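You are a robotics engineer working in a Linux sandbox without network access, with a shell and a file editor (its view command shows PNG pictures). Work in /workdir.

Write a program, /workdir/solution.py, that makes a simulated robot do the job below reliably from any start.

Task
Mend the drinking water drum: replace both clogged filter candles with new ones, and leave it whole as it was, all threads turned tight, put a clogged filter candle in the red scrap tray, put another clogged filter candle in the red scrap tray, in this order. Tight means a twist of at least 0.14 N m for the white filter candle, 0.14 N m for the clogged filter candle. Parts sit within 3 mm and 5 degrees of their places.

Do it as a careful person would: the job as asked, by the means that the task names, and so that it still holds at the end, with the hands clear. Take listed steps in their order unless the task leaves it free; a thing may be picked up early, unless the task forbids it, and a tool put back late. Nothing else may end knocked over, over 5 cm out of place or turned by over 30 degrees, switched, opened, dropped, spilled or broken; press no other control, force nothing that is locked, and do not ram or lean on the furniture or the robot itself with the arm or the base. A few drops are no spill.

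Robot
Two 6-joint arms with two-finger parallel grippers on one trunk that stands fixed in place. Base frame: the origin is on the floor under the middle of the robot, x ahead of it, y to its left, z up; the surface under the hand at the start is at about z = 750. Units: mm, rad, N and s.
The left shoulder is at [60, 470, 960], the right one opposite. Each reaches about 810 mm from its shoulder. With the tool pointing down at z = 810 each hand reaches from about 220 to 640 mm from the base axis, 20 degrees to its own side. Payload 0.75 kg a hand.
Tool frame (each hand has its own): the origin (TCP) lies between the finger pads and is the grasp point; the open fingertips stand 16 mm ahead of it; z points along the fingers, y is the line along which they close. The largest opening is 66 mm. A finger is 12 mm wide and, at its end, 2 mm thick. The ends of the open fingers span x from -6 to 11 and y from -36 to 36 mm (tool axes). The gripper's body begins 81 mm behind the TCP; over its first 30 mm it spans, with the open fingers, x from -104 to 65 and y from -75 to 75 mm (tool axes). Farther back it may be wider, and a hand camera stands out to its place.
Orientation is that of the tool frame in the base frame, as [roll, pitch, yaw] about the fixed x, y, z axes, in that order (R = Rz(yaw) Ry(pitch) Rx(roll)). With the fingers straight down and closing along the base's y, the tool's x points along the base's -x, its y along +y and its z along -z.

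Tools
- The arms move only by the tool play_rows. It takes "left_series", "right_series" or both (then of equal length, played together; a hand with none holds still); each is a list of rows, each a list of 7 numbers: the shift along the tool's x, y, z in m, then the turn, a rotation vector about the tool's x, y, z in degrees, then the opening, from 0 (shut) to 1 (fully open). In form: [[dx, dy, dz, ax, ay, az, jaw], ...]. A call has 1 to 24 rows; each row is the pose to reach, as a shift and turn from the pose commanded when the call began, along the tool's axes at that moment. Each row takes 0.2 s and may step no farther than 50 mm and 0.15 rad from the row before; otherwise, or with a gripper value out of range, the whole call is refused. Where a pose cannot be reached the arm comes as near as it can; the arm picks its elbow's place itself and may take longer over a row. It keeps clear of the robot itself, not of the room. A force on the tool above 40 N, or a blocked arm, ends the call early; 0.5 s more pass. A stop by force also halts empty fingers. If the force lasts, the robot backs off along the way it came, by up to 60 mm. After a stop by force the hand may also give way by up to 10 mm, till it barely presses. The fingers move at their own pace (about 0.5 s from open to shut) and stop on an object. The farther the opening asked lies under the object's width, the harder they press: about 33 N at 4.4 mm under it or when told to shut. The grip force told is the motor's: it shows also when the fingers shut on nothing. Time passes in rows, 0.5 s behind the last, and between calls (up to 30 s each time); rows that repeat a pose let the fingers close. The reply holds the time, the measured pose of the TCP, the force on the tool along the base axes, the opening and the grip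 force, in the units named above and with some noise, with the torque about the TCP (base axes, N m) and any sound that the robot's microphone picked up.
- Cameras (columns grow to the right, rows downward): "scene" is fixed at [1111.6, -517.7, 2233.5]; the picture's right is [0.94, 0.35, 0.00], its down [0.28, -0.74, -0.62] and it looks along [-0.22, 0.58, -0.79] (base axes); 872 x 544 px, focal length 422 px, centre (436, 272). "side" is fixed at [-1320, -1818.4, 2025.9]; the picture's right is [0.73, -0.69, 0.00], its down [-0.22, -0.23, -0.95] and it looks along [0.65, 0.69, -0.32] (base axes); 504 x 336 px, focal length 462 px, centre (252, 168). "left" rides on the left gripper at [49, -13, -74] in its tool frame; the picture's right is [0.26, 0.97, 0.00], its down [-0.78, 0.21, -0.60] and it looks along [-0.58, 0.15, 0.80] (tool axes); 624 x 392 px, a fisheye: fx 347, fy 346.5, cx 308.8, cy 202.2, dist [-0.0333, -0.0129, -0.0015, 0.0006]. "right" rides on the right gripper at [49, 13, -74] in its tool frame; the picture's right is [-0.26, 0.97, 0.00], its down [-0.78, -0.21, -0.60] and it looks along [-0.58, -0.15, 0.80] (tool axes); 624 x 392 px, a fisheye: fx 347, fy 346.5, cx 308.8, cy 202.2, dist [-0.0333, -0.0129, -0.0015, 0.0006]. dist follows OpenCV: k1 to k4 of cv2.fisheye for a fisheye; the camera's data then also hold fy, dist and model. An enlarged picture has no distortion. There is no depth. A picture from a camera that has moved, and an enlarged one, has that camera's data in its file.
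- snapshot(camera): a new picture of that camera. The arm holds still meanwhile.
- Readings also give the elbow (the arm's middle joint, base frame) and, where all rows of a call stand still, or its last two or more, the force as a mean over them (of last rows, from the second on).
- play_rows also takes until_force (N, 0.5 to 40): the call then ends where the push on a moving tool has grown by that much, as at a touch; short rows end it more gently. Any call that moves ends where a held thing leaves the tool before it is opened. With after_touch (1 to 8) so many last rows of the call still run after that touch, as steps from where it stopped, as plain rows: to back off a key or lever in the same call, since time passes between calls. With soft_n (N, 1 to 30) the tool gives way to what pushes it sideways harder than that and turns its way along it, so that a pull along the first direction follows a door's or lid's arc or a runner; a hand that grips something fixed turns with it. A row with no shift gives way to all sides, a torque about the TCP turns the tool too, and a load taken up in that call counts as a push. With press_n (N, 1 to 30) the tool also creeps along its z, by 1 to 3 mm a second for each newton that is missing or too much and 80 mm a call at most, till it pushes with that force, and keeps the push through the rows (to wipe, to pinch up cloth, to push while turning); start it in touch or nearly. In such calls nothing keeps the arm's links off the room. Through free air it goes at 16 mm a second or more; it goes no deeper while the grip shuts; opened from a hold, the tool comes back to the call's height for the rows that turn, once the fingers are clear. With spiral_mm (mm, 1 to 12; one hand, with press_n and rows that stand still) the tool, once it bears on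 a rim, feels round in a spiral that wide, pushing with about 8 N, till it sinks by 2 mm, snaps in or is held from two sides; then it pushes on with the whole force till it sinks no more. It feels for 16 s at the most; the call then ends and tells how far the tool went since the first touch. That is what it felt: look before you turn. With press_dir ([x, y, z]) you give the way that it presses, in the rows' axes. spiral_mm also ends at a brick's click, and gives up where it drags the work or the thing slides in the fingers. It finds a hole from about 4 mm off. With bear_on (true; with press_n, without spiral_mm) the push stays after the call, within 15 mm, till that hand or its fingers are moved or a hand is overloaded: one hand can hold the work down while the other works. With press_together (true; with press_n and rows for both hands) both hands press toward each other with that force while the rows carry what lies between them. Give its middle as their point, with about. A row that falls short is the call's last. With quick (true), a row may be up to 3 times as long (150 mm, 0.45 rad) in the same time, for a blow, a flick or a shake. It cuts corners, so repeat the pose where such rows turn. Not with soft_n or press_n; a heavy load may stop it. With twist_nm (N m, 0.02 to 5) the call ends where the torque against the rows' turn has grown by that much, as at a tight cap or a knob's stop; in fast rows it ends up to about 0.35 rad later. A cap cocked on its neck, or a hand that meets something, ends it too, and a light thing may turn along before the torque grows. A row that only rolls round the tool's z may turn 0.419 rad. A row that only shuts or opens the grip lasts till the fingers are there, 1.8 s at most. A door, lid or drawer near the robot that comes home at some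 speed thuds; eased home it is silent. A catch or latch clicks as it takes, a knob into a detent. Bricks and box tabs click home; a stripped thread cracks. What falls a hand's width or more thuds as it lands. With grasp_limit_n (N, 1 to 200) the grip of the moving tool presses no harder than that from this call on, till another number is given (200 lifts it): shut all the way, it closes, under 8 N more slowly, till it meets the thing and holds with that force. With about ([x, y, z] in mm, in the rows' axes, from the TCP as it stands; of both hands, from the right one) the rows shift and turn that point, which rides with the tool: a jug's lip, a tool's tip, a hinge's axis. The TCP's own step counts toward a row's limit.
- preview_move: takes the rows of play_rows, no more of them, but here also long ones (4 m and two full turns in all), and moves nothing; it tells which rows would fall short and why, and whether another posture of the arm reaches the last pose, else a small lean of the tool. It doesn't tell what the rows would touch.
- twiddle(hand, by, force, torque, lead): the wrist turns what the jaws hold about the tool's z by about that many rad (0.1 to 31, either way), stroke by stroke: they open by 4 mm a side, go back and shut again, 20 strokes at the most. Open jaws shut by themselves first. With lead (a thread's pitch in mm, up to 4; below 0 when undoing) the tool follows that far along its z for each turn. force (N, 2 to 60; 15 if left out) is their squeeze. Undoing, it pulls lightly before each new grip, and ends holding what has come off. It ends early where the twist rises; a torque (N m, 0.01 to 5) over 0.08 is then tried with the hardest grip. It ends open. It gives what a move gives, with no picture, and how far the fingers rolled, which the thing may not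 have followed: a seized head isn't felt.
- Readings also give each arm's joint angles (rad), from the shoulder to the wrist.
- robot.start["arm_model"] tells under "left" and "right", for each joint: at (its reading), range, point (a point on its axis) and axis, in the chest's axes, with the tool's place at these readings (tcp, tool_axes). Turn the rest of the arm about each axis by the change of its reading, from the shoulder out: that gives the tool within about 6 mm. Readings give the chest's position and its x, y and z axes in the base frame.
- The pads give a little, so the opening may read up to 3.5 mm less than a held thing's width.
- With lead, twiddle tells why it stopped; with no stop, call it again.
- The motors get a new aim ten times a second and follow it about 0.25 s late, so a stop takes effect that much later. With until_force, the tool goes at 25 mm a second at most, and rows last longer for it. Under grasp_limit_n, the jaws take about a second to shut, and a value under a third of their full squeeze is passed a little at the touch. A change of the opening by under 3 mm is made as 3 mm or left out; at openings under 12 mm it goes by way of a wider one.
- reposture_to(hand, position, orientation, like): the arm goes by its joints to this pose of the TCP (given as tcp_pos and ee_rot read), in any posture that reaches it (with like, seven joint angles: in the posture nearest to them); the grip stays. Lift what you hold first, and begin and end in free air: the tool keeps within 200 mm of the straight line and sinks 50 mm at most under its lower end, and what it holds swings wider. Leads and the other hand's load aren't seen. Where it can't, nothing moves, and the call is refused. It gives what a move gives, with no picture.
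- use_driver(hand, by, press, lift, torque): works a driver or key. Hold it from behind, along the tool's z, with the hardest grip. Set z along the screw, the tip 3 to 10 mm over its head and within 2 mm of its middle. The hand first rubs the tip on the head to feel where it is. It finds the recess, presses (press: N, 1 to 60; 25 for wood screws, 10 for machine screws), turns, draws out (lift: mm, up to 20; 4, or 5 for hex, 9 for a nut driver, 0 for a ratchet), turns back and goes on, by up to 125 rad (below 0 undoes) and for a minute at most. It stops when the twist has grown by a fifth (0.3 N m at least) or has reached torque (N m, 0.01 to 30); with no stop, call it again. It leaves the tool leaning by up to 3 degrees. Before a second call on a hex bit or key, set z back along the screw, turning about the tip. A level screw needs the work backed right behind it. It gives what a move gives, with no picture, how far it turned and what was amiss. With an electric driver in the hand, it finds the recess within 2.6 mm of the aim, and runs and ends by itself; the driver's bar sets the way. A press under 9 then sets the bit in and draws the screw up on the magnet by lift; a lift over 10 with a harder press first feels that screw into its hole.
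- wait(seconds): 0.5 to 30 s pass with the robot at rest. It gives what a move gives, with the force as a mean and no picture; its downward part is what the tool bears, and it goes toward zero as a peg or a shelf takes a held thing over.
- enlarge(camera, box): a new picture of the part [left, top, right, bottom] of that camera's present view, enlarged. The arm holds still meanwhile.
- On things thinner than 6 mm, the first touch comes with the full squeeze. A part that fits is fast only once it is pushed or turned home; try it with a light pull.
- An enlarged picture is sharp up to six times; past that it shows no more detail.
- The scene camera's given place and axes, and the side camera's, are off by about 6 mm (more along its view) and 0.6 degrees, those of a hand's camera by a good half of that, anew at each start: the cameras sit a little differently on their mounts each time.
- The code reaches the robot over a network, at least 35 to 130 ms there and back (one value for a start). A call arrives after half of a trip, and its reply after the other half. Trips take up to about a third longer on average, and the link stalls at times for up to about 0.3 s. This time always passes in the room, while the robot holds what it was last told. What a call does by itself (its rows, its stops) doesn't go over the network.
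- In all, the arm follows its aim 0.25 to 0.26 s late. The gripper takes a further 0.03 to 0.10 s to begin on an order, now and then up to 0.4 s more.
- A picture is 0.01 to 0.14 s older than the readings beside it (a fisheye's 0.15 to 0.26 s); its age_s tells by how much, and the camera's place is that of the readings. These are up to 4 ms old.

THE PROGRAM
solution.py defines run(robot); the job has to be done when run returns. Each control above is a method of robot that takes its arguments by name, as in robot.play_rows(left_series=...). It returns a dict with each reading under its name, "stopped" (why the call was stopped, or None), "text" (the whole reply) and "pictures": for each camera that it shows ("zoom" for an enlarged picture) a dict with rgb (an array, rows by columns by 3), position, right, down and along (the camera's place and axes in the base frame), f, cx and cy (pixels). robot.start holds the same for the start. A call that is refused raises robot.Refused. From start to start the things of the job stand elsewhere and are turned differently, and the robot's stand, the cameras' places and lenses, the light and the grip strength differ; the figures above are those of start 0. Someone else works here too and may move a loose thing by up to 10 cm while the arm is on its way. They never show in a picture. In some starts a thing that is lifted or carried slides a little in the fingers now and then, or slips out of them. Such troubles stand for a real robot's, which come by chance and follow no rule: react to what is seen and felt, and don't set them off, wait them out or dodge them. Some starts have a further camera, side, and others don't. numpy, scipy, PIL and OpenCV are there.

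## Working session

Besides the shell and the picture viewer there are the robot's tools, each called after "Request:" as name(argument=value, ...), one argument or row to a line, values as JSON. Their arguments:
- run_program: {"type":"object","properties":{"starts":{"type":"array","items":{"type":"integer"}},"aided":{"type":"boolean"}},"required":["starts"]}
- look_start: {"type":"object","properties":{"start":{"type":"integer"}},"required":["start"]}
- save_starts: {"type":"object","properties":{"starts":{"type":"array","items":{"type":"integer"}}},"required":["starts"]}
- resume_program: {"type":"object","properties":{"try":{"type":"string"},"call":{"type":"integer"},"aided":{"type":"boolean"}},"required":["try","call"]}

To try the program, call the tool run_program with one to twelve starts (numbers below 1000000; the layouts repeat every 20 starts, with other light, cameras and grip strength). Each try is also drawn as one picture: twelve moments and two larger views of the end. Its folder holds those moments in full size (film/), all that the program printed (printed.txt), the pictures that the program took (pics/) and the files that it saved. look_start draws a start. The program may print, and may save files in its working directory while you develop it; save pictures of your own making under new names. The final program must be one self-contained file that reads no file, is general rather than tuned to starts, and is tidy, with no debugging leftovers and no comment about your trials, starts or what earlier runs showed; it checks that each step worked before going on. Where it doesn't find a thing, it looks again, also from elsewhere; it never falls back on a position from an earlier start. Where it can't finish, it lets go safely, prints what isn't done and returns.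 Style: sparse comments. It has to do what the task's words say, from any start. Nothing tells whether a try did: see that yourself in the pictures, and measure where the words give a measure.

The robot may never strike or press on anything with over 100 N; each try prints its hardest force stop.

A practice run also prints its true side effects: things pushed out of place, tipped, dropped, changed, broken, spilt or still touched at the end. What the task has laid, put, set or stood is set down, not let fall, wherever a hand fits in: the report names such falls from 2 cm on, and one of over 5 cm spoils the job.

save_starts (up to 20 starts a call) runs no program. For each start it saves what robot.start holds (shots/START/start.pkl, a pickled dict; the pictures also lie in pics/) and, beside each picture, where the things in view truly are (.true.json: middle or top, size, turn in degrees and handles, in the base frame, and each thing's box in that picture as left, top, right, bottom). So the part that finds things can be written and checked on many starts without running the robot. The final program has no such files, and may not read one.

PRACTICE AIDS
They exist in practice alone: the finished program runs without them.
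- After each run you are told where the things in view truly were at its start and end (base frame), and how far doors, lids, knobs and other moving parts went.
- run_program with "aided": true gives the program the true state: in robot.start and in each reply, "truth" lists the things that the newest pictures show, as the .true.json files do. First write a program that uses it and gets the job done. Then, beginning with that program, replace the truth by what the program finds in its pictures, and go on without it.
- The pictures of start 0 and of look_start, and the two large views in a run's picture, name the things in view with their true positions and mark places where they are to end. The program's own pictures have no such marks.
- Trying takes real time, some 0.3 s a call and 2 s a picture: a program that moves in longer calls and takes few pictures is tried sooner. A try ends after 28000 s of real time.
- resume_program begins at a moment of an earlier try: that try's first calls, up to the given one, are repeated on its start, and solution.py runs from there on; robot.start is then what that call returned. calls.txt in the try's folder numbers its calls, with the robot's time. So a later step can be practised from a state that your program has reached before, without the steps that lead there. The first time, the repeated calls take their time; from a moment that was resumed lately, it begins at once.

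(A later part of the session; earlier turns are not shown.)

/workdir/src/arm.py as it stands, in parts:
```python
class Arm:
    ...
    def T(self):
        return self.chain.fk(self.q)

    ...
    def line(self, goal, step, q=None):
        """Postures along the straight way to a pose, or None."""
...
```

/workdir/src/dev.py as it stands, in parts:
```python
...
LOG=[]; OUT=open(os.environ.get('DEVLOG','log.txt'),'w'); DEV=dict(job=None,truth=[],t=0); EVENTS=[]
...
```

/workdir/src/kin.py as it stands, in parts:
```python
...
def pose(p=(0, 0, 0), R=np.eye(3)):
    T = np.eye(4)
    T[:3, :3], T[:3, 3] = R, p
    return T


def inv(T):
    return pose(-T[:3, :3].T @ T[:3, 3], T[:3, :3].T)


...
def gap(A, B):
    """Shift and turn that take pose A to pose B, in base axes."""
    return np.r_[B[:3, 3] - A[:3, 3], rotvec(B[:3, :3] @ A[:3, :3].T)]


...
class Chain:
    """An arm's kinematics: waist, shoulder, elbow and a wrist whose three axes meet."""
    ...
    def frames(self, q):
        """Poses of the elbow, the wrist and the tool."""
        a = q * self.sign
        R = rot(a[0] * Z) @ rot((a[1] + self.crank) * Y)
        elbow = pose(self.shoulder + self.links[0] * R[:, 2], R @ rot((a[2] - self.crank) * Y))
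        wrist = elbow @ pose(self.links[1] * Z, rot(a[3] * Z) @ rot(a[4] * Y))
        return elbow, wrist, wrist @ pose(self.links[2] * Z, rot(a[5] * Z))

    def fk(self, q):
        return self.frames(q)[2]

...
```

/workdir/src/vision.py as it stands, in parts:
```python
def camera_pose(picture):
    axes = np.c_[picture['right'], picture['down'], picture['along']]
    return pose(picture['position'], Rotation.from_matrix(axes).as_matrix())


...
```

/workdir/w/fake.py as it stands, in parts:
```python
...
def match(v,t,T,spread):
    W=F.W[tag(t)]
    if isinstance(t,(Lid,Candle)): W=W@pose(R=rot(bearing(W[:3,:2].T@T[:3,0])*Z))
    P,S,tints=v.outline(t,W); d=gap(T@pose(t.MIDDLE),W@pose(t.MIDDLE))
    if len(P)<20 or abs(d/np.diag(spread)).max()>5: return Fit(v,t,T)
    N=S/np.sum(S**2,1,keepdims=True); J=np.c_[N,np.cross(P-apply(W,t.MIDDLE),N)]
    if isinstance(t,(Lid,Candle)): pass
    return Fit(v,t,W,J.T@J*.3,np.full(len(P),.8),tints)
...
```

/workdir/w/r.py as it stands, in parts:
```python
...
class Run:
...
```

View /workdir/w/o.png

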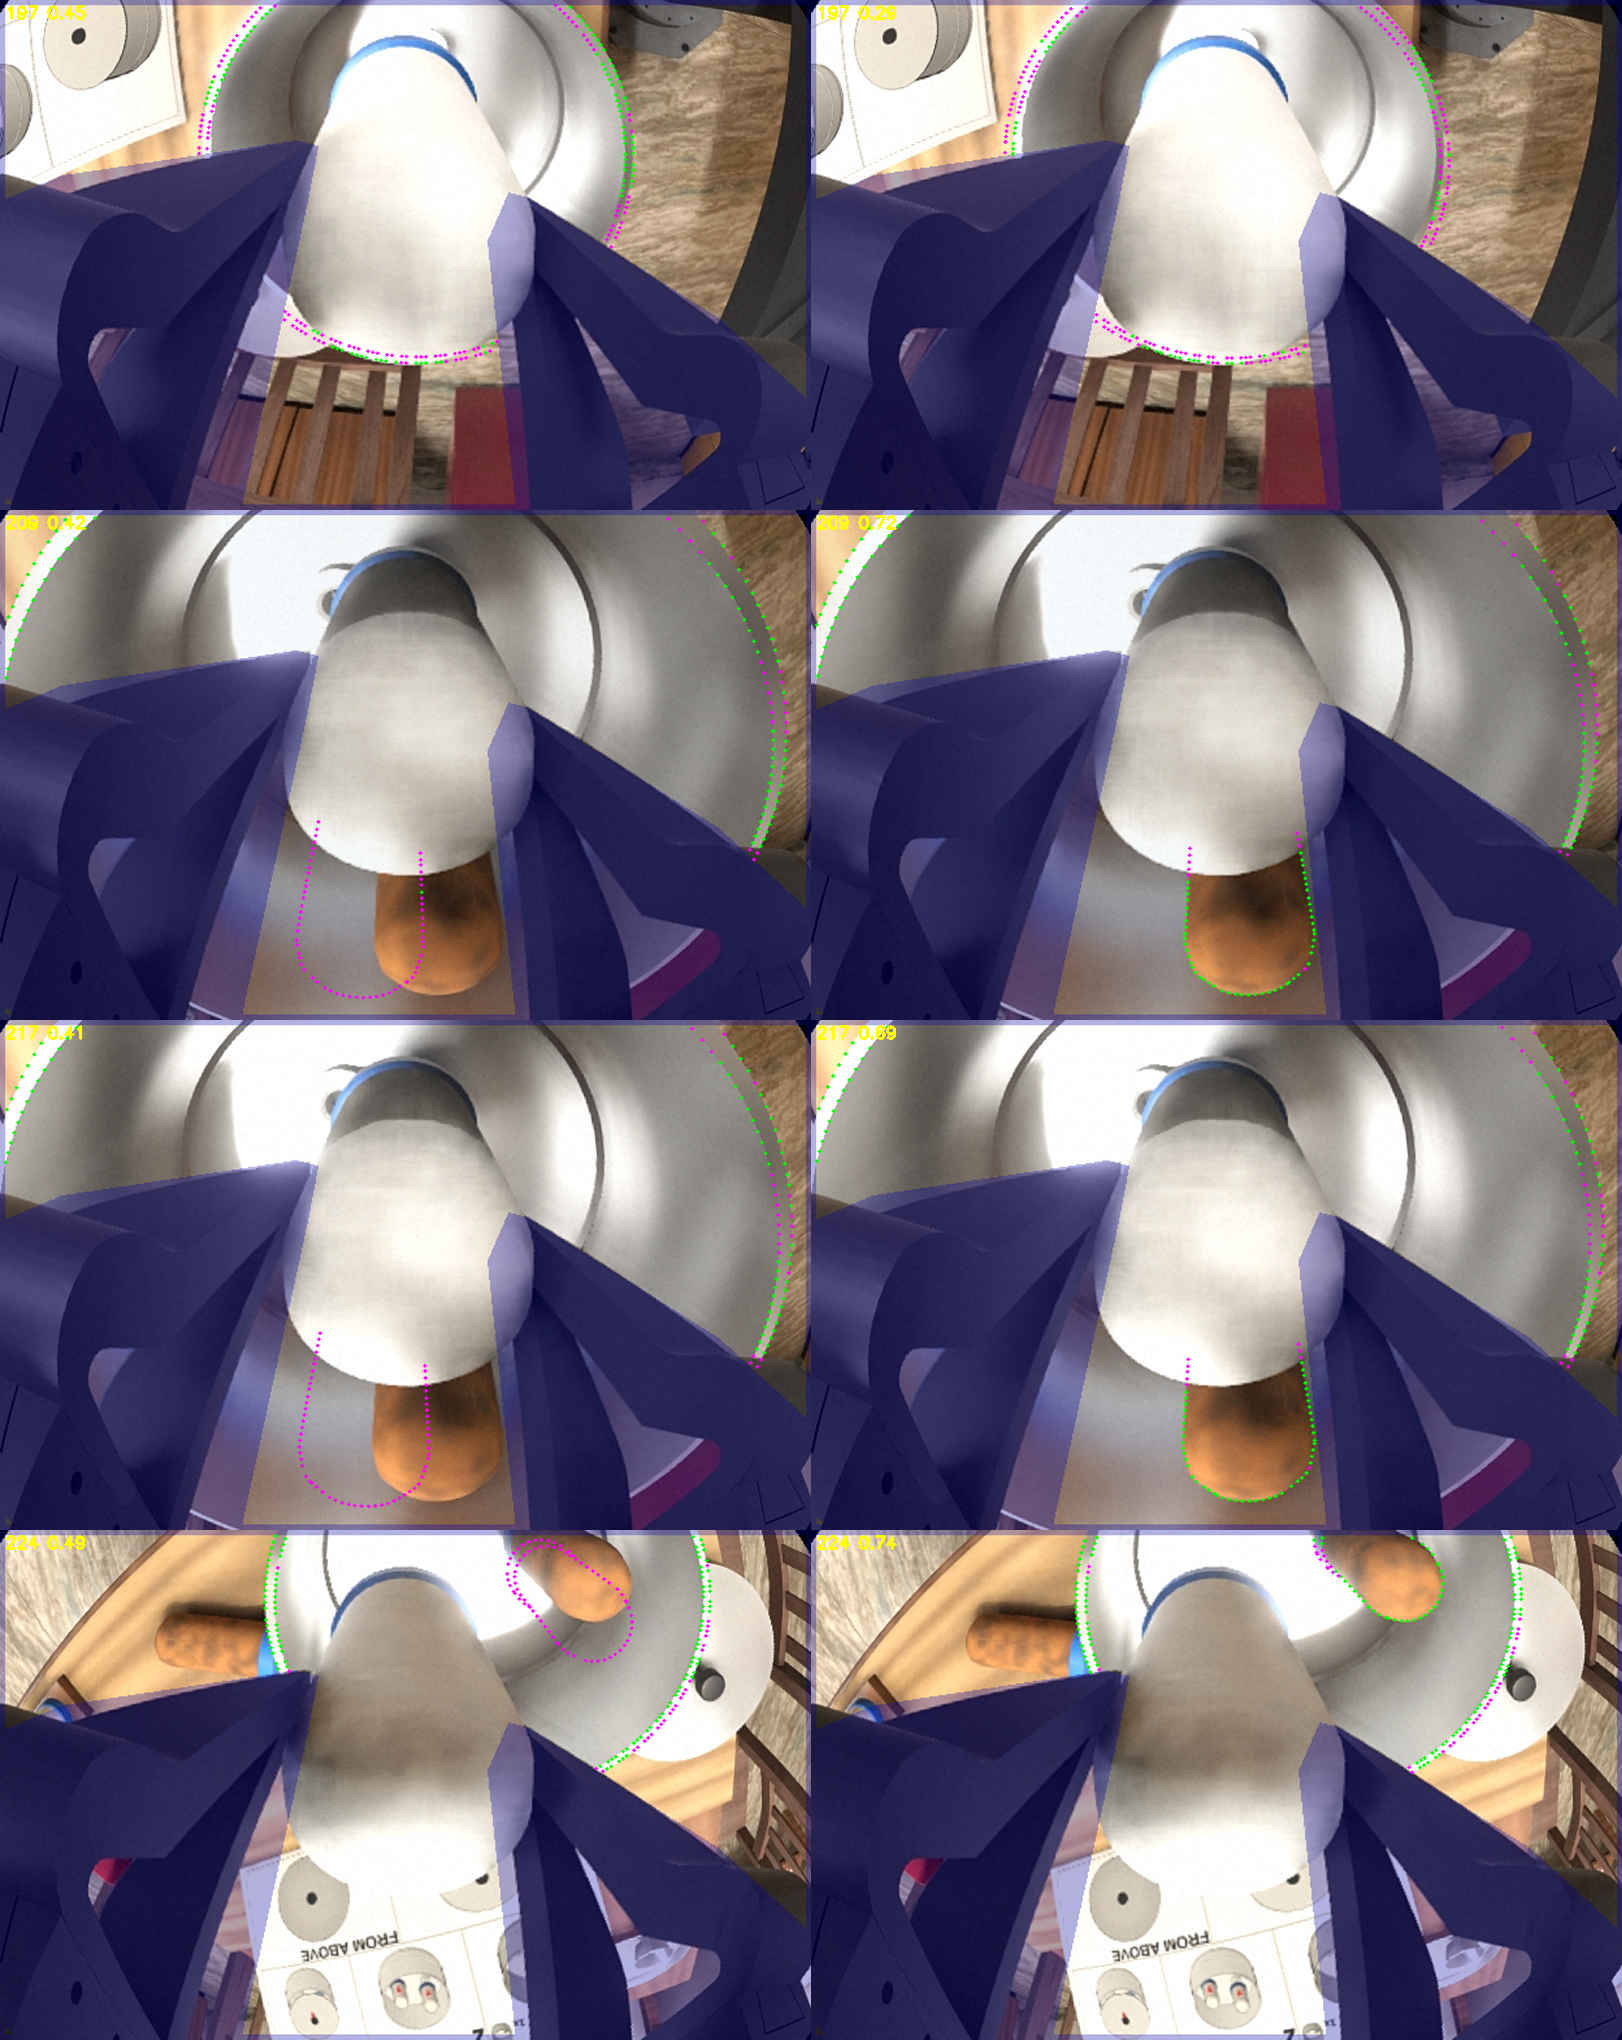

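```bash
cd /workdir/w && cat > a1.py <<'E'
from r import *
def tcp(r,side): return pose(r[side+'_tcp_pos'],Rotation.from_euler('xyz',r[side+'_ee_rot']).as_matrix())
for k in (8,19):
    R=Run(f'013_start{k}'); c=0
    for i,e in enumerate(R.LOG):
        if e['name']=='snapshot' and i>60 and c<22:
            p=R.LOG[i-1]; side=e['kw']['camera']
            if side!='left' or p['name']=='snapshot' or not (p['kw'].get('hand')==side or side+'_series' in p['kw']): continue
            M=inv(tcp(R.start,side))@camera_pose(R.start['pictures'][side]); T=tcp(p['r'],side)
            d=gap(T,camera_pose(e['r']['pictures'][side])@inv(M)); c+=1
            ch=Chain(R.start,side); last=T[:3,3]-ch.fk(p['arms'][side]['raw'])[:3,3]
            print(i+1,p['name'][:4],'last',last.round(),'d',d[:3].round(1),'tool',(T[:3,:3].T@d[:3]).round(1),np.degrees(T[:3,:3].T@d[3:]).round(2))
E
python a1.py
```

```text
66 play last [-1. -0. 30.] d [ 0.  -0.6  0.4] tool [-0.3 -0.6 -0.2] [0.06 0.15 0.09]
68 play last [177. 177.   3.] d [ 0.1 -0.3  0.4] tool [-0.3 -0.3 -0.3] [0.06 0.07 0.05]
75 play last [-25.  10.  63.] d [ 0.2 -0.6  0.4] tool [-0.4 -0.5 -0.2] [0.01 0.07 0.  ]
78 repo last [ 34.  -6. -77.] d [-0.5 -0.8 -0.6] tool [ 0.1 -0.8  0.7] [0.03 0.15 0.02]
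80 repo last [ 45. -16.   5.] d [ 0.  -0.6 -0.2] tool [ 0.1 -0.5  0.3] [ 0.01  0.02 -0.08]
83 repo last [  -1.  -45. -122.] d [-0.2  1.2 -0.3] tool [-1.2  0.2  0.2] [ 0.09 -0.03  0.03]
85 play last [ -1.  -6. -40.] d [ 0.1  0.9 -0.5] tool [-0.9  0.   0.4] [0.05 0.02 0.1 ]
87 play last [4. 6. 3.] d [ 0.1  1.2 -0.3] tool [-1.2 -0.   0.2] [0.11 0.03 0.03]
92 play last [-1.  0. -0.] d [-0.3  1.1  0. ] tool [-1.1  0.2 -0.1] [ 0.14  0.03 -0.03]
123 play last [-1. -0. 15.] d [-0.3  1.3 -0.2] tool [-1.3  0.2  0. ] [ 0.15 -0.04  0.01]
125 play last [ -1.  -8. 131.] d [ 0.1  1.1 -0.3] tool [-1.2  0.   0.2] [ 0.14 -0.01  0.07]
177 repo last [  47. -301. -321.] d [-1.5 -1.3 -0.5] tool [ 0.1 -1.9  0.7] [0.09 0.24 0.07]
179 play last [  8. -11. -31.] d [-0.8 -1.3  0.5] tool [-0.7 -1.4 -0. ] [0.1  0.21 0.06]
183 play last [-1. -2.  1.] d [-1.3 -1.1  0.4] tool [-0.3 -1.7 -0.1] [ 0.05  0.13 -0.01]
199 repo last [ 22. -11. -99.] d [ 0.   1.4 -0.7] tool [-1.4  0.1  0.6] [0.06 0.02 0.06]
203 play last [0. 1. 0.] d [-0.1  0.9  0.1] tool [-0.9  0.2 -0.1] [ 0.14  0.02 -0.01]
209 play last [-1. -5. -1.] d [-0.   1.1  0. ] tool [-1.1  0.1 -0. ] [ 0.09 -0.04  0.05]
211 play last [  0.  -2. -12.] d [-0.1  1.2  0.1] tool [-1.2  0.2 -0.1] [ 0.14 -0.02  0.03]
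220 repo last [-0.  8. 11.] d [-0.1  1.1 -0.1] tool [-1.   0.2 -0. ] [ 0.18 -0.03 -0.08]
223 play last [ 1.  2. -5.] d [-0.2  0.6 -0.4] tool [-0.6  0.3  0.4] [ 0.08 -0.02  0.01]
276 play last [ 1.  0. 79.] d [-0.2  1.3 -0.1] tool [-1.3 -0.  -0.1] [0.15 0.02 0.05]
280 repo last [-3. 49.  4.] d [-1.5 -0.3 -0.4] tool [ 0.4 -1.5  0.5] [0.09 0.13 0.11]
64 play last [-2.  1. 29.] d [ 1.3 -0.4 -0.2] tool [-1.1 -0.1  0.9] [0.03 0.07 0.06]
66 play last [170. 182.  -2.] d [ 1.4 -0.2 -0.4] tool [-1.   0.1  1. ] [0.03 0.02 0.09]
73 play last [-36.   9.  60.] d [ 1.2 -0.3 -0.4] tool [-0.8 -0.   1. ] [0.02 0.09 0.06]
76 repo last [-105.  -57.   -0.] d [ 0.3  0.2 -0.2] tool [-0.1  0.3  0.2] [-0.07  0.02  0.08]
78 repo last [  7. -42.   1.] d [ 0.2 -0.5 -0.4] tool [-0.  -0.5  0.4] [-0.04 -0.02 -0.05]
80 repo last [-45. 241.  57.] d [1.  1.2 0. ] tool [1.  1.  0.4] [-0.07  0.01  0.11]
84 repo last [  18. -141.  -94.] d [ 0.6 -1.1 -0.3] tool [ 0.7 -1.1  0.3] [-0.06  0.03 -0.05]
86 play last [ -0.   6. -40.] d [ 0.5 -0.7 -0.4] tool [ 0.4 -0.8  0.4] [-0.01  0.02  0.07]
95 play last [-0. -0.  0.] d [ 0.4 -0.5  0. ] tool [ 0.4 -0.5 -0. ] [0.   0.02 0.06]
125 play last [ 2. -0.  7.] d [ 0.8 -0.4  0.2] tool [ 0.1 -0.9 -0.3] [ 0.01 -0.02  0.03]
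127 play last [ -2.   3. 129.] d [ 0.5 -0.7  0.2] tool [ 0.5 -0.8 -0.2] [-0.13  0.08  0.07]
186 repo last [ 116. -296. -270.] d [ 0.8 -0.4 -0.5] tool [-0.1  0.8  0.6] [ 0.08 -0.04  0.11]
192 play last [ 2. -0.  4.] d [ 0.7 -0.2 -0.3] tool [-0.1  0.7  0.4] [0.06 0.02 0.09]
203 repo last [  23.   -5. -103.] d [ 1.2 -0.8 -1.5] tool [ 0.7 -1.3  1.4] [-0.27 -0.06  0.07]
207 play last [1. 1. 3.] d [ 0.6 -0.4 -0.2] tool [ 0.4 -0.6  0.1] [-0.04 -0.    0.09]
213 play last [-1. -2. -2.] d [ 0.6 -0.6 -0. ] tool [ 0.5 -0.7  0. ] [-0.12  0.04  0.09]
219 play last [ 0.  2. -0.] d [ 0.9 -0.7 -0.8] tool [ 0.6 -1.   0.8] [-0.19 -0.02  0.02]
226 play last [  2.   0. -10.] d [ 0.9 -0.7  0.1] tool [ 0.7 -0.9 -0.1] [-0.11  0.05  0.03]
235 repo last [-1.  2. 13.] d [ 0.5 -0.5 -0.1] tool [ 0.3 -0.7  0. ] [-0.07  0.02 -0.01]
237 play last [  2.   1. -39.] d [ 0.5 -0.4 -0.3] tool [ 0.1 -0.6  0.3] [-0.02 -0.    0.02]
279 play last [ 4. -1. 79.] d [ 0.6 -0.7 -0.1] tool [ 0.6 -0.7  0. ] [-0.02  0.03  0.05]
282 repo last [  3. 100.   2.] d [ 0.4  0.4 -0.2] tool [0.2 0.6 0.2] [0.03 0.06 0.1 ]
```

```bash
cd /workdir/w && cat > a3.py <<'E'
from r import *
# per joint: raw-command after moves, by direction
import collections
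im=np.full((6*230,1800,3),255,np.uint8)
for col,(k,side) in enumerate([(8,'left'),(0,'left'),(19,'right')]):
    R=Run(f'013_start{k}'); ch=Chain(R.start,side)
    for i,e in enumerate(R.LOG[:-1]):
        if e['name']=='snapshot' or not (e['kw'].get('hand')==side or side+'_series' in e['kw']) or e['r']['stopped']: continue
        who=e['who'][-1]
        if who not in('move','jump'): continue
        nx=R.LOG[i+1]['arms'][side]; cmd=nx['command']; raw=np.array(e['r'][side+'_joint angles'])[ch.live]; b=e['arms'][side]
        d=raw-b['raw']; el,wr,tool=ch.frames(raw)
        for j in range(6):
            if abs(d[j])<0.0015: continue
            x=np.sign(d[j])*np.log10(abs(d[j])/0.001)/3.5
            y=np.degrees(raw[j]-cmd[j])/(3 if j==1 else 1.5)-(0.4 if j==1 else 0)
            cv2.circle(im,(int(col*600+300+x*290),int(j*230+115-y*110)),2,(255,0,0) if who=='jump' else (0,150,0) if b['held'] else (0,0,255),-1)
    for j in range(6):
        y0=int(j*230+115+(44 if j==1 else 0)); cv2.line(im,(col*600,y0),(col*600+600,y0),(0,0,0)); cv2.line(im,(col*600+300,j*230),(col*600+300,j*230+230),(0,0,0)); cv2.line(im,(0,j*230),(1800,j*230),(120,120,120),2)
        for g in (-1,-.5,.5,1,1.5,2,2.5):
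            yy=int(y0-g/(3 if j==1 else 1.5)*110)
            if j*230<yy<j*230+230: cv2.line(im,(col*600,yy),(col*600+600,yy),(215,215,215))
cv2.imwrite('o.png',im[...,::-1])
E
python a3.py
```

```text
(no output)
```

View /workdir/w/o.png

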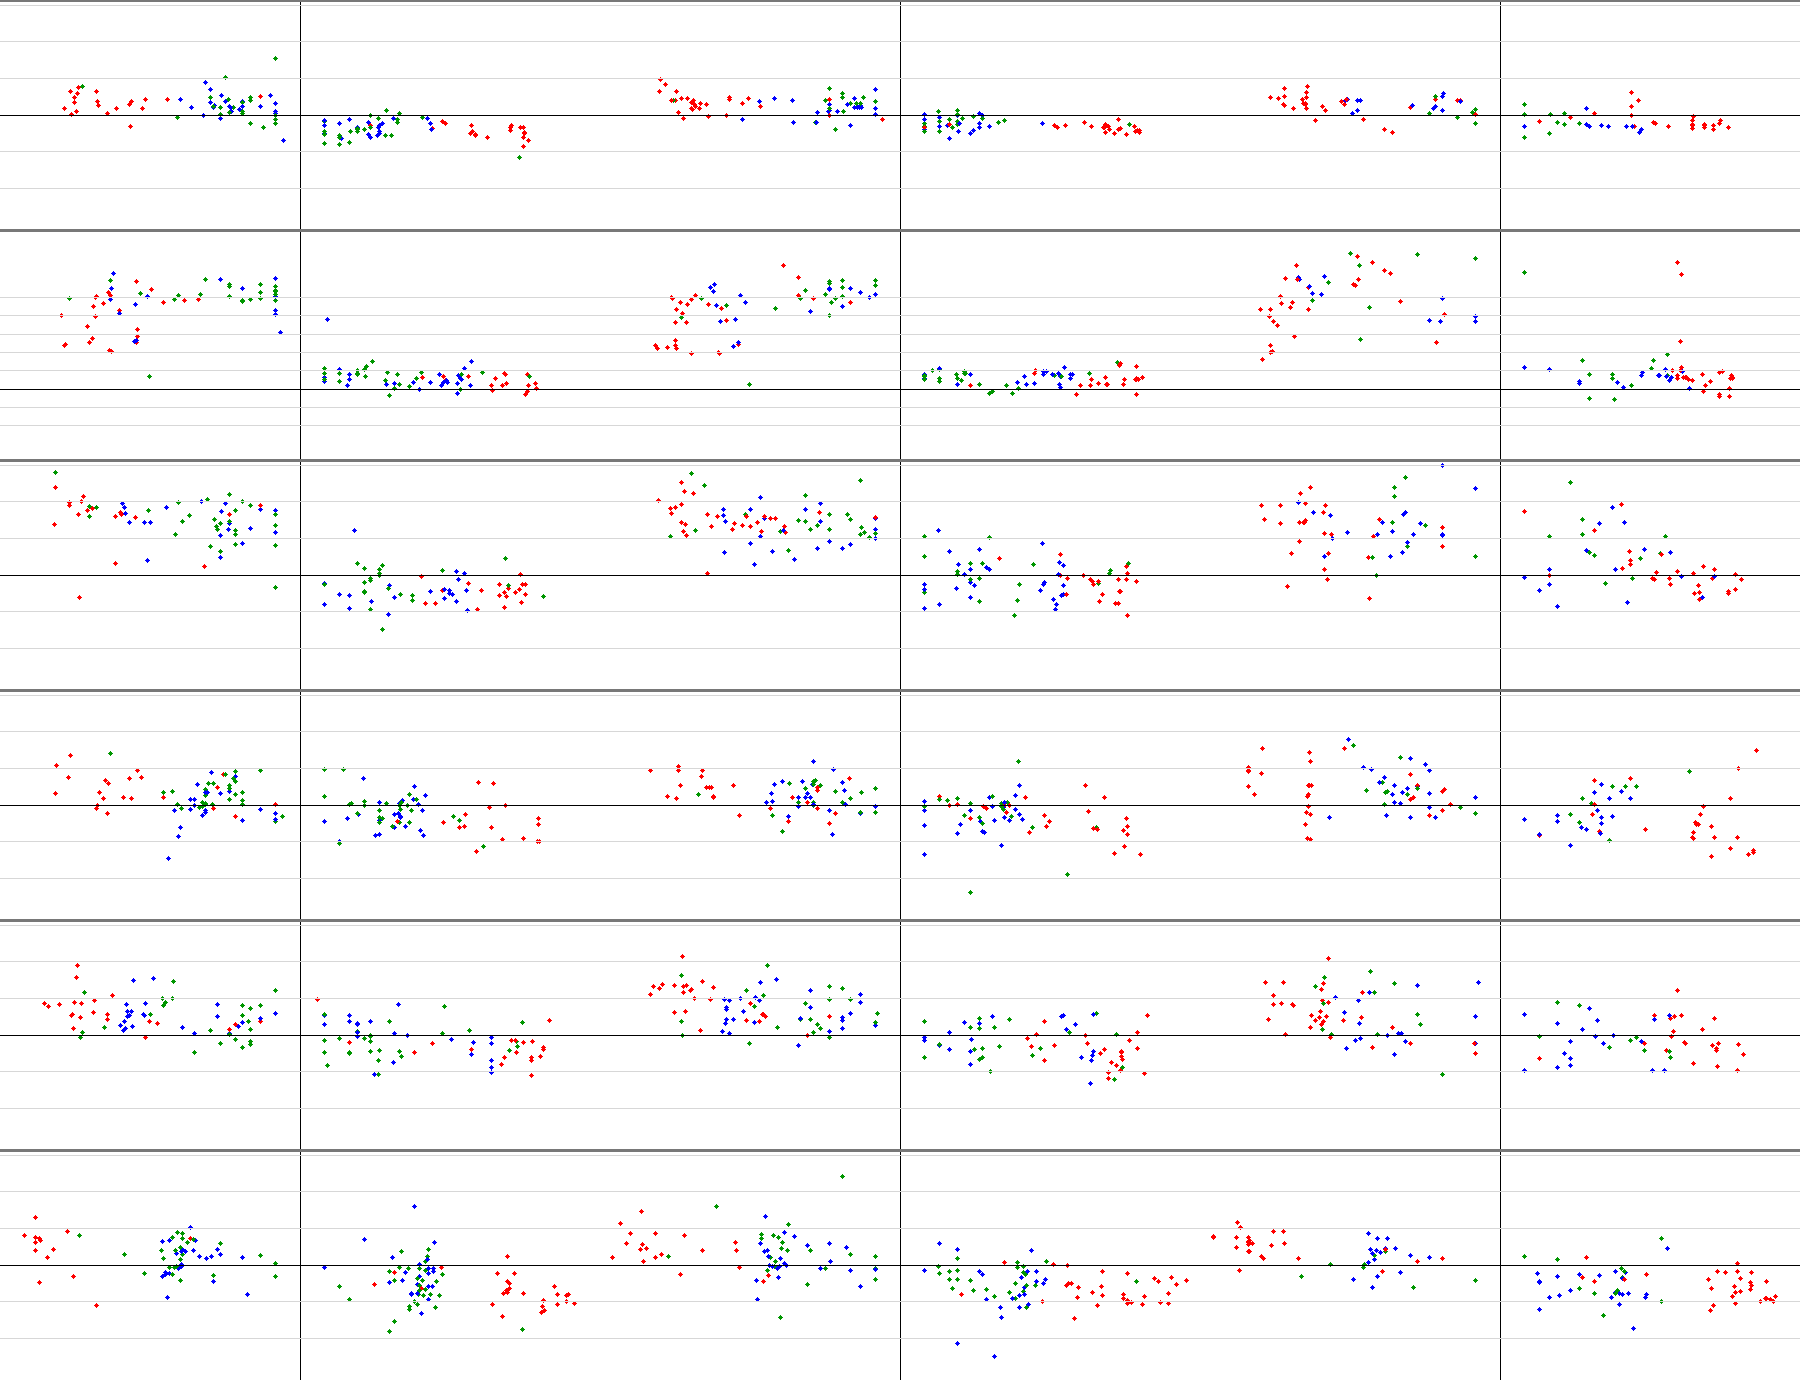

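```bash
cd /workdir/w && cat > drift.py <<'E'
import sys,re
for name in sys.argv[1:]:
    last=None; out=[]; step=''
    for l in open(f'../runs/{name}/log.txt'):
        if l.startswith('=='): step=l.split()[1]
        m=re.match(r'#(\d+) SNAP \w (\S+).*DRUM\[(-?\d+),(-?\d+),(\d+)\]y(-?\d+)t(\d+)',l)
        if m:
            v=[int(m[i]) for i in (3,4,6)]
            if last and (abs(v[0]-last[0])+abs(v[1]-last[1])>3 or abs(v[2]-last[2])>2): out.append(f"#{m[1]} {step}/{m[2].split('.')[0]} {v[0]-last[0]},{v[1]-last[1]},{v[2]-last[2]}d")
            last=v
    print(name,' | '.join(out))
E
python drift.py 013_start{0,2,8,19,10,1}; for k in 0 2 8 19 10 1; do echo $k; grep "gauge \[" ../runs/013_start$k/log.txt | tr -d '\n' | sed 's/ *gauge//g'; echo; done; for k in 0 19; do grep -E "snug|turn" ../runs/013_start$k/log.txt | awk '/screw|snug|turn False/' | cut -c1-150 | head -40; done
```

```text
013_start0 #114 take_out/logged -1,-3,1d | #272 screw_home/gauge -6,2,-3d | #317 take_out/logged -1,5,3d | #474 screw_home/gauge -10,5,2d
013_start2 #335 screw_home/gauge -4,-2,-1d | #379 take_out/logged 2,3,1d | #538 screw_home/gauge -6,1,2d
013_start8 #123 take_out/logged -1,-3,1d | #276 screw_home/gauge -9,1,-4d | #320 take_out/logged 5,-2,1d | #502 screw_home/gauge -3,4,-1d
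013_start19 #279 screw_home/gauge -9,9,-4d | #320 take_out/logged 4,1,-1d | #429 screw_home/close_on 4,1,-1d
013_start10 #80 take_out/bring_near -33,25,-1d | #125 take_out/logged 5,-12,5d | #187 put_in/bring_near -8,5,-1d | #308 screw_home/gauge -4,7,-2d | #327 screw_home/bring_near 7,-2,-1d | #422 take_out/bring_near 35,-27,1d | #467 take_out/logged 3,-9,3d | #537 put_in/put_in 9,26,1d | #630 screw_home/gauge 5,-3,-2d
013_start1 #297 screw_home/gauge -5,7,-3d | #336 take_out/close_on -69,82,248d | #360 take_out/logged -70,57,-216d | #367 take_out/close_on 3,3,2d | #388 take_out/logged 2,-4,1d
0
 [ 4.  13.6] [ 2.1 19.7] [ 4.6 19.9] [0.7 7.2] [ 0.5 -1.8] [ 2.9 17.1] [ 1.9 18.3] [ 4.  19.7] [0.2 7.1] [0.2 0.2]
2
 [ 6.1 16.1] [ 1.2 18.4] [ 2.7 19. ] [ 5.2 11.6] [ 0.8 19.3] [1.9 7. ] [ 0.4 -1.5] [ 5.9 18.7] [ 1.8 18.2] [ 2.  19.5] [0.4 7. ] [0.3 0.3]
8
 [ 5.1 11.9] [ 0.9 18.4] [0.8 7.1] [ 0.6 -0.7] [ 6.8 17.1] [ 1.5 19.2] [ 3.1 19.3] [ 5.8 11.9] [ 2.  18.8] [ 3.3 19.9] [ 2.8 19. ] [0.5 7. ] [0.4 0.6]
19
 [ 1.2 14.9] [ 3.6 16.2] [ 1.4 20.7] [0.6 7.1] [ 0.5 -2.4] [ 3.6 15.4] [ 2.7 19.7] [ 1.4 18.7] [1.2 7.3] [0.2 0.8]
10
 [ 3.6 13.9] [ 1.8 19.1] [ 0.6 17.8] [0.6 6.9] [ 0.4 -0.6] [ 2.1 15.5] [ 2.1 18.8] [ 6.3 19.7] [0.3 7.1] [0.4 0.6]
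1
 [ 3.  17.8] [ 0.9 17.8] [3.2 9.9] [ 2.9 19. ] [ 1.6 18.4] [ 3.4 20.8] [2.6 9.2] [ 0.4 -1.4]
     turn False undone 0.3
#251 t402.7 snug.press l 2 [419.2, 196.4, 889.8] q [ 0.65  0.42  1.55 -0.    1.17  2.25] F [11.6, -7.0, 18.0] Mz -0.15 w 45.4
#252 t403.5 snug.roll l 1 [419.2, 196.4, 889.8] q [ 0.65  0.42  1.56 -0.    1.17  2.25] F [6.9, -3.8, 15.2] Mz 0.04 w 45.4
#253 t404.3 snug.roll l 1 [419.2, 196.5, 889.8] q [0.65 0.42 1.56 0.   1.17 2.25] F [5.5, -5.1, 15.8] Mz 0.13 w 45.4
#254 t405.1 snug.roll l 1 [419.2, 196.5, 889.8] q [0.65 0.42 1.56 0.   1.17 2.24] F [4.8, -4.6, 14.8] Mz 0.16 w 45.4
#255 t406.0 snug.roll l 1 [419.1, 196.5, 889.8] q [0.65 0.42 1.56 0.   1.17 2.23] F [5.1, -4.8, 14.8] Mz 0.15 w 45.4
#256 t406.8 snug.roll l 1 [419.1, 196.5, 889.8] q [0.65 0.42 1.56 0.   1.17 2.22] F [4.6, -5.1, 16.1] Mz 0.2 w 45.4
#257 t407.6 snug.roll l 1 [419.1, 196.5, 889.8] q [0.65 0.42 1.56 0.   1.17 2.21] F [2.1, -2.7, 14.3] Mz 0.19 w 45.4
#258 t408.4 snug.roll l 1 [419.1, 196.5, 889.8] q [0.65 0.42 1.56 0.   1.17 2.2 ] F [-4.7, 2.5, 9.1] Mz 0.26 w 45.4
#259 t409.3 snug.roll l 1 [419.0, 196.5, 889.7] q [0.65 0.42 1.56 0.   1.17 2.19] F [9.5, -9.7, 17.7] Mz 0.19 w 45.4
#260 t410.1 snug.roll l 1 [419.0, 196.5, 889.8] q [0.65 0.42 1.56 0.   1.17 2.19] F [5.9, -4.6, 15.9] Mz 0.23 w 45.4
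     turn False undone 0.06
#263 t416.5 snug.press l 2 [418.4, 196.8, 889.4] q [0.65 0.42 1.56 0.01 1.17 1.95] F [11.3, -7.4, 18.9] Mz 0.01 w 45.4
#264 t417.3 snug.roll l 1 [418.3, 196.8, 889.4] q [0.65 0.42 1.56 0.01 1.16 1.95] F [11.5, -7.6, 19.2] Mz 0.11 w 45.4
#265 t418.1 snug.roll l 1 [418.3, 196.8, 889.4] q [0.65 0.42 1.56 0.01 1.16 1.95] F [2.8, -1.0, 14.1] Mz 0.23 w 45.4
#266 t419.0 snug.roll l 1 [418.3, 196.8, 889.4] q [0.65 0.42 1.56 0.01 1.16 1.95] F [1.7, -0.8, 14.8] Mz 0.35 w 45.4
#267 t419.8 snug.roll l 1 [418.3, 196.8, 889.4] q [0.65 0.42 1.56 0.01 1.16 1.95] F [10.5, -8.5, 18.5] Mz 0.51 w 45.4
#268 t420.6 snug.roll l 1 [418.2, 196.8, 889.4] q [0.65 0.42 1.56 0.   1.16 1.95] F [1.8, 0.0, 12.0] Mz -0.01 w 45.4
     turn False undone 0.12
#452 t705.8 snug.press l 2 [415.0, 306.5, 887.3] q [ 0.44  0.25  1.84 -0.02  1.07 -0.7 ] F [14.8, -6.2, 15.8] Mz -0.27 w 45.4
#453 t706.6 snug.roll l 1 [414.9, 306.5, 887.3] q [ 0.44  0.25  1.84 -0.02  1.07 -0.7 ] F [4.3, -1.9, 9.2] Mz -0.14 w 45.4
#454 t707.4 snug.roll l 1 [414.9, 306.5, 887.3] q [ 0.44  0.25  1.84 -0.02  1.07 -0.7 ] F [5.0, -2.9, 10.6] Mz -0.04 w 45.4
#455 t708.3 snug.roll l 1 [414.9, 306.5, 887.3] q [ 0.44  0.25  1.84 -0.02  1.07 -0.7 ] F [4.5, -2.4, 9.2] Mz 0.08 w 45.4
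#456 t709.1 snug.roll l 1 [414.8, 306.6, 887.3] q [ 0.44  0.25  1.84 -0.02  1.07 -0.7 ] F [4.2, -2.8, 9.3] Mz 0.22 w 45.4
#457 t709.9 snug.roll l 1 [414.8, 306.6, 887.3] q [ 0.44  0.25  1.84 -0.02  1.07 -0.71] F [5.4, -3.9, 11.2] Mz 0.31 w 45.4
#458 t710.7 snug.roll l 1 [414.8, 306.6, 887.3] q [ 0.44  0.25  1.84 -0.02  1.07 -0.72] F [7.5, -4.2, 12.6] Mz 0.27 w 45.4
#459 t711.6 snug.roll l 1 [414.8, 306.7, 887.2] q [ 0.44  0.25  1.84 -0.02  1.07 -0.73] F [4.6, -4.1, 11.6] Mz 0.32 w 45.4
#460 t712.4 snug.roll l 1 [414.7, 306.7, 887.2] q [ 0.44  0.25  1.84 -0.02  1.07 -0.74] F [0.8, -3.0, 10.6] Mz 0.33 w 45.4
#461 t713.2 snug.roll l 1 [414.7, 306.7, 887.2] q [ 0.44  0.25  1.84 -0.02  1.07 -0.75] F [0.5, -2.5, 11.3] Mz 0.34 w 45.4
     turn False undone 0.03
#464 t717.0 snug.press l 2 [414.4, 306.7, 887.0] q [ 0.44  0.25  1.84 -0.02  1.06 -0.84] F [13.2, -5.6, 16.0] Mz -0.21 w 45.4
#465 t717.9 snug.roll l 1 [414.3, 306.7, 887.1] q [ 0.44  0.25  1.84 -0.02  1.06 -0.84] F [2.2, -1.0, 11.6] Mz -0.05 w 45.4
#466 t718.7 snug.roll l 1 [414.3, 306.7, 887.1] q [ 0.44  0.25  1.84 -0.02  1.06 -0.84] F [1.7, -1.3, 10.4] Mz 0.13 w 45.4
#467 t719.5 snug.roll l 1 [414.3, 306.7, 887.1] q [ 0.44  0.25  1.84 -0.02  1.06 -0.85] F [1.3, 0.3, 10.6] Mz 0.21 w 45.4
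#468 t720.3 snug.roll l 1 [414.3, 306.7, 887.1] q [ 0.44  0.25  1.84 -0.02  1.06 -0.85] F [0.7, -0.5, 10.8] Mz 0.35 w 45.4
#469 t721.1 snug.roll l 1 [414.2, 306.8, 887.1] q [ 0.44  0.25  1.84 -0.02  1.06 -0.85] F [1.4, -1.2, 10.2] Mz 0.52 w 45.4
#470 t721.9 snug.roll l 1 [414.2, 306.8, 887.1] q [ 0.44  0.25  1.84 -0.02  1.06 -0.85] F [-2.1, 1.4, 8.5] Mz -0.09 w 45.4
     turn False undone 0.06
#269 t439.0 snug.press l 2 [518.0, 314.4, 878.1] q [0.31 0.6  1.31 0.05 1.33 1.71] F [11.6, -4.4, 14.1] Mz -0.17 w 45.9 stops so far: 1, the hardest a
#270 t439.8 snug.roll l 1 [518.0, 314.3, 878.1] q [0.31 0.6  1.3  0.05 1.33 1.71] F [3.7, -0.9, 12.6] Mz -0.06 w 45.9 stops so far: 1, the hardest at 
#271 t440.6 snug.roll l 1 [518.0, 314.3, 878.1] q [0.31 0.6  1.3  0.05 1.33 1.71] F [1.6, -1.7, 13.1] Mz 0.1 w 45.9 stops so far: 1, the hardest at 40
#272 t441.4 snug.roll l 1 [518.0, 314.4, 878.1] q [0.31 0.6  1.3  0.05 1.33 1.71] F [0.4, -1.6, 12.7] Mz 0.23 w 45.9 stops so far: 1, the hardest at 4
#273 t442.2 snug.roll l 1 [518.0, 314.4, 878.1] q [0.31 0.6  1.3  0.05 1.33 1.71] F [-1.5, -0.6, 11.6] Mz 0.35 w 45.9 stops so far: 1, the hardest at 
#274 t443.1 snug.roll l 1 [518.0, 314.4, 878.1] q [0.31 0.6  1.3  0.05 1.33 1.71] F [-1.4, -0.5, 11.0] Mz 0.48 w 45.9 stops so far: 1, the hardest at 
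#275 t443.9 snug.roll l 1 [517.9, 314.4, 878.1] q [0.31 0.6  1.3  0.05 1.33 1.71] F [2.8, -1.5, 12.9] Mz -0.15 w 45.9 stops so far: 1, the hardest at 
     turn False undone 0.19
#467 t735.2 snug.press l 2 [532.9, 411.2, 887.3] q [ 0.11  0.54  1.37  0.04  1.28 -0.59] F [8.0, -1.6, 14.6] Mz -0.12 w 45.6 stops so far: 1, the hard
#468 t736.0 snug.roll l 1 [532.9, 411.2, 887.3] q [ 0.11  0.54  1.37  0.04  1.28 -0.59] F [7.9, -1.0, 14.0] Mz -0.06 w 45.6 stops so far: 1, the harde
#469 t736.9 snug.roll l 1 [532.9, 411.2, 887.3] q [ 0.11  0.54  1.37  0.04  1.28 -0.59] F [0.2, 0.3, 12.1] Mz 0.08 w 45.6 stops so far: 1, the hardest
#470 t737.8 snug.roll l 1 [532.9, 411.2, 887.3] q [ 0.11  0.54  1.37  0.04  1.28 -0.59] F [-0.4, 0.1, 11.5] Mz 0.22 w 45.6 stops so far: 1, the hardes
#471 t738.6 snug.roll l 1 [532.9, 411.2, 887.3] q [ 0.11  0.54  1.37  0.04  1.28 -0.6 ] F [-2.0, 0.2, 11.5] Mz 0.28 w 45.6 stops so far: 1, the hardes
#472 t739.4 snug.roll l 1 [532.9, 411.2, 887.3] q [ 0.11  0.54  1.37  0.04  1.28 -0.61] F [-3.1, -0.5, 12.0] Mz 0.3 w 45.6 stops so far: 1, the hardes
#473 t740.2 snug.roll l 1 [532.9, 411.2, 887.3] q [ 0.11  0.54  1.37  0.04  1.29 -0.62] F [-2.8, -1.2, 12.7] Mz 0.29 w 45.6 stops so far: 1, the harde
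#474 t741.0 snug.roll l 1 [532.9, 411.2, 887.3] q [ 0.11  0.54  1.37  0.04  1.29 -0.63] F [-1.9, -0.5, 11.7] Mz 0.35 w 45.6 stops so far: 1, the harde
#475 t741.8 snug.roll l 1 [532.8, 411.2, 887.2] q [ 0.11  0.54  1.37  0.04  1.29 -0.64] F [5.4, -0.5, 13.8] Mz 0.3 w 45.6 stops so far: 1, the hardest
#476 t742.6 snug.roll l 1 [532.8, 411.2, 887.2] q [ 0.11  0.54  1.37  0.04  1.29 -0.65] F [5.6, -0.3, 13.8] Mz 0.29 w 45.6 stops so far: 1, the hardes
     turn False undone 0.11
#479 t746.2 snug.press l 2 [532.7, 411.2, 886.9] q [ 0.11  0.54  1.38  0.04  1.28 -0.72] F [4.6, -0.2, 12.8] Mz -0.15 w 45.6 stops so far: 1, the hard
#480 t747.0 snug.roll l 1 [532.7, 411.2, 886.9] q [ 0.11  0.54  1.38  0.04  1.28 -0.72] F [1.0, 0.4, 12.9] Mz -0.03 w 45.6 stops so far: 1, the hardes
#481 t747.8 snug.roll l 1 [532.7, 411.2, 886.9] q [ 0.11  0.54  1.38  0.04  1.28 -0.72] F [-0.3, -0.4, 12.9] Mz 0.08 w 45.6 stops so far: 1, the harde
#482 t748.7 snug.roll l 1 [532.7, 411.2, 886.9] q [ 0.11  0.54  1.38  0.04  1.28 -0.72] F [-1.4, 0.3, 12.2] Mz 0.23 w 45.6 stops so far: 1, the hardes
#483 t749.5 snug.roll l 1 [532.7, 411.2, 886.9] q [ 0.11  0.54  1.38  0.04  1.28 -0.72] F [-0.5, 0.5, 13.5] Mz 0.33 w 45.6 stops so far: 1, the hardes
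#484 t750.3 snug.roll l 1 [532.7, 411.2, 886.9] q [ 0.1   0.54  1.38  0.04  1.28 -0.72] F [5.6, -0.8, 15.0] Mz 0.43 w 45.6 stops so far: 1, the hardes
#485 t751.1 snug.roll l 1 [532.6, 411.2, 886.9] q [ 0.1   0.54  1.38  0.04  1.28 -0.72] F [3.4, -0.5, 16.0] Mz -0.31 w 45.6 stops so far: 1, the harde
```

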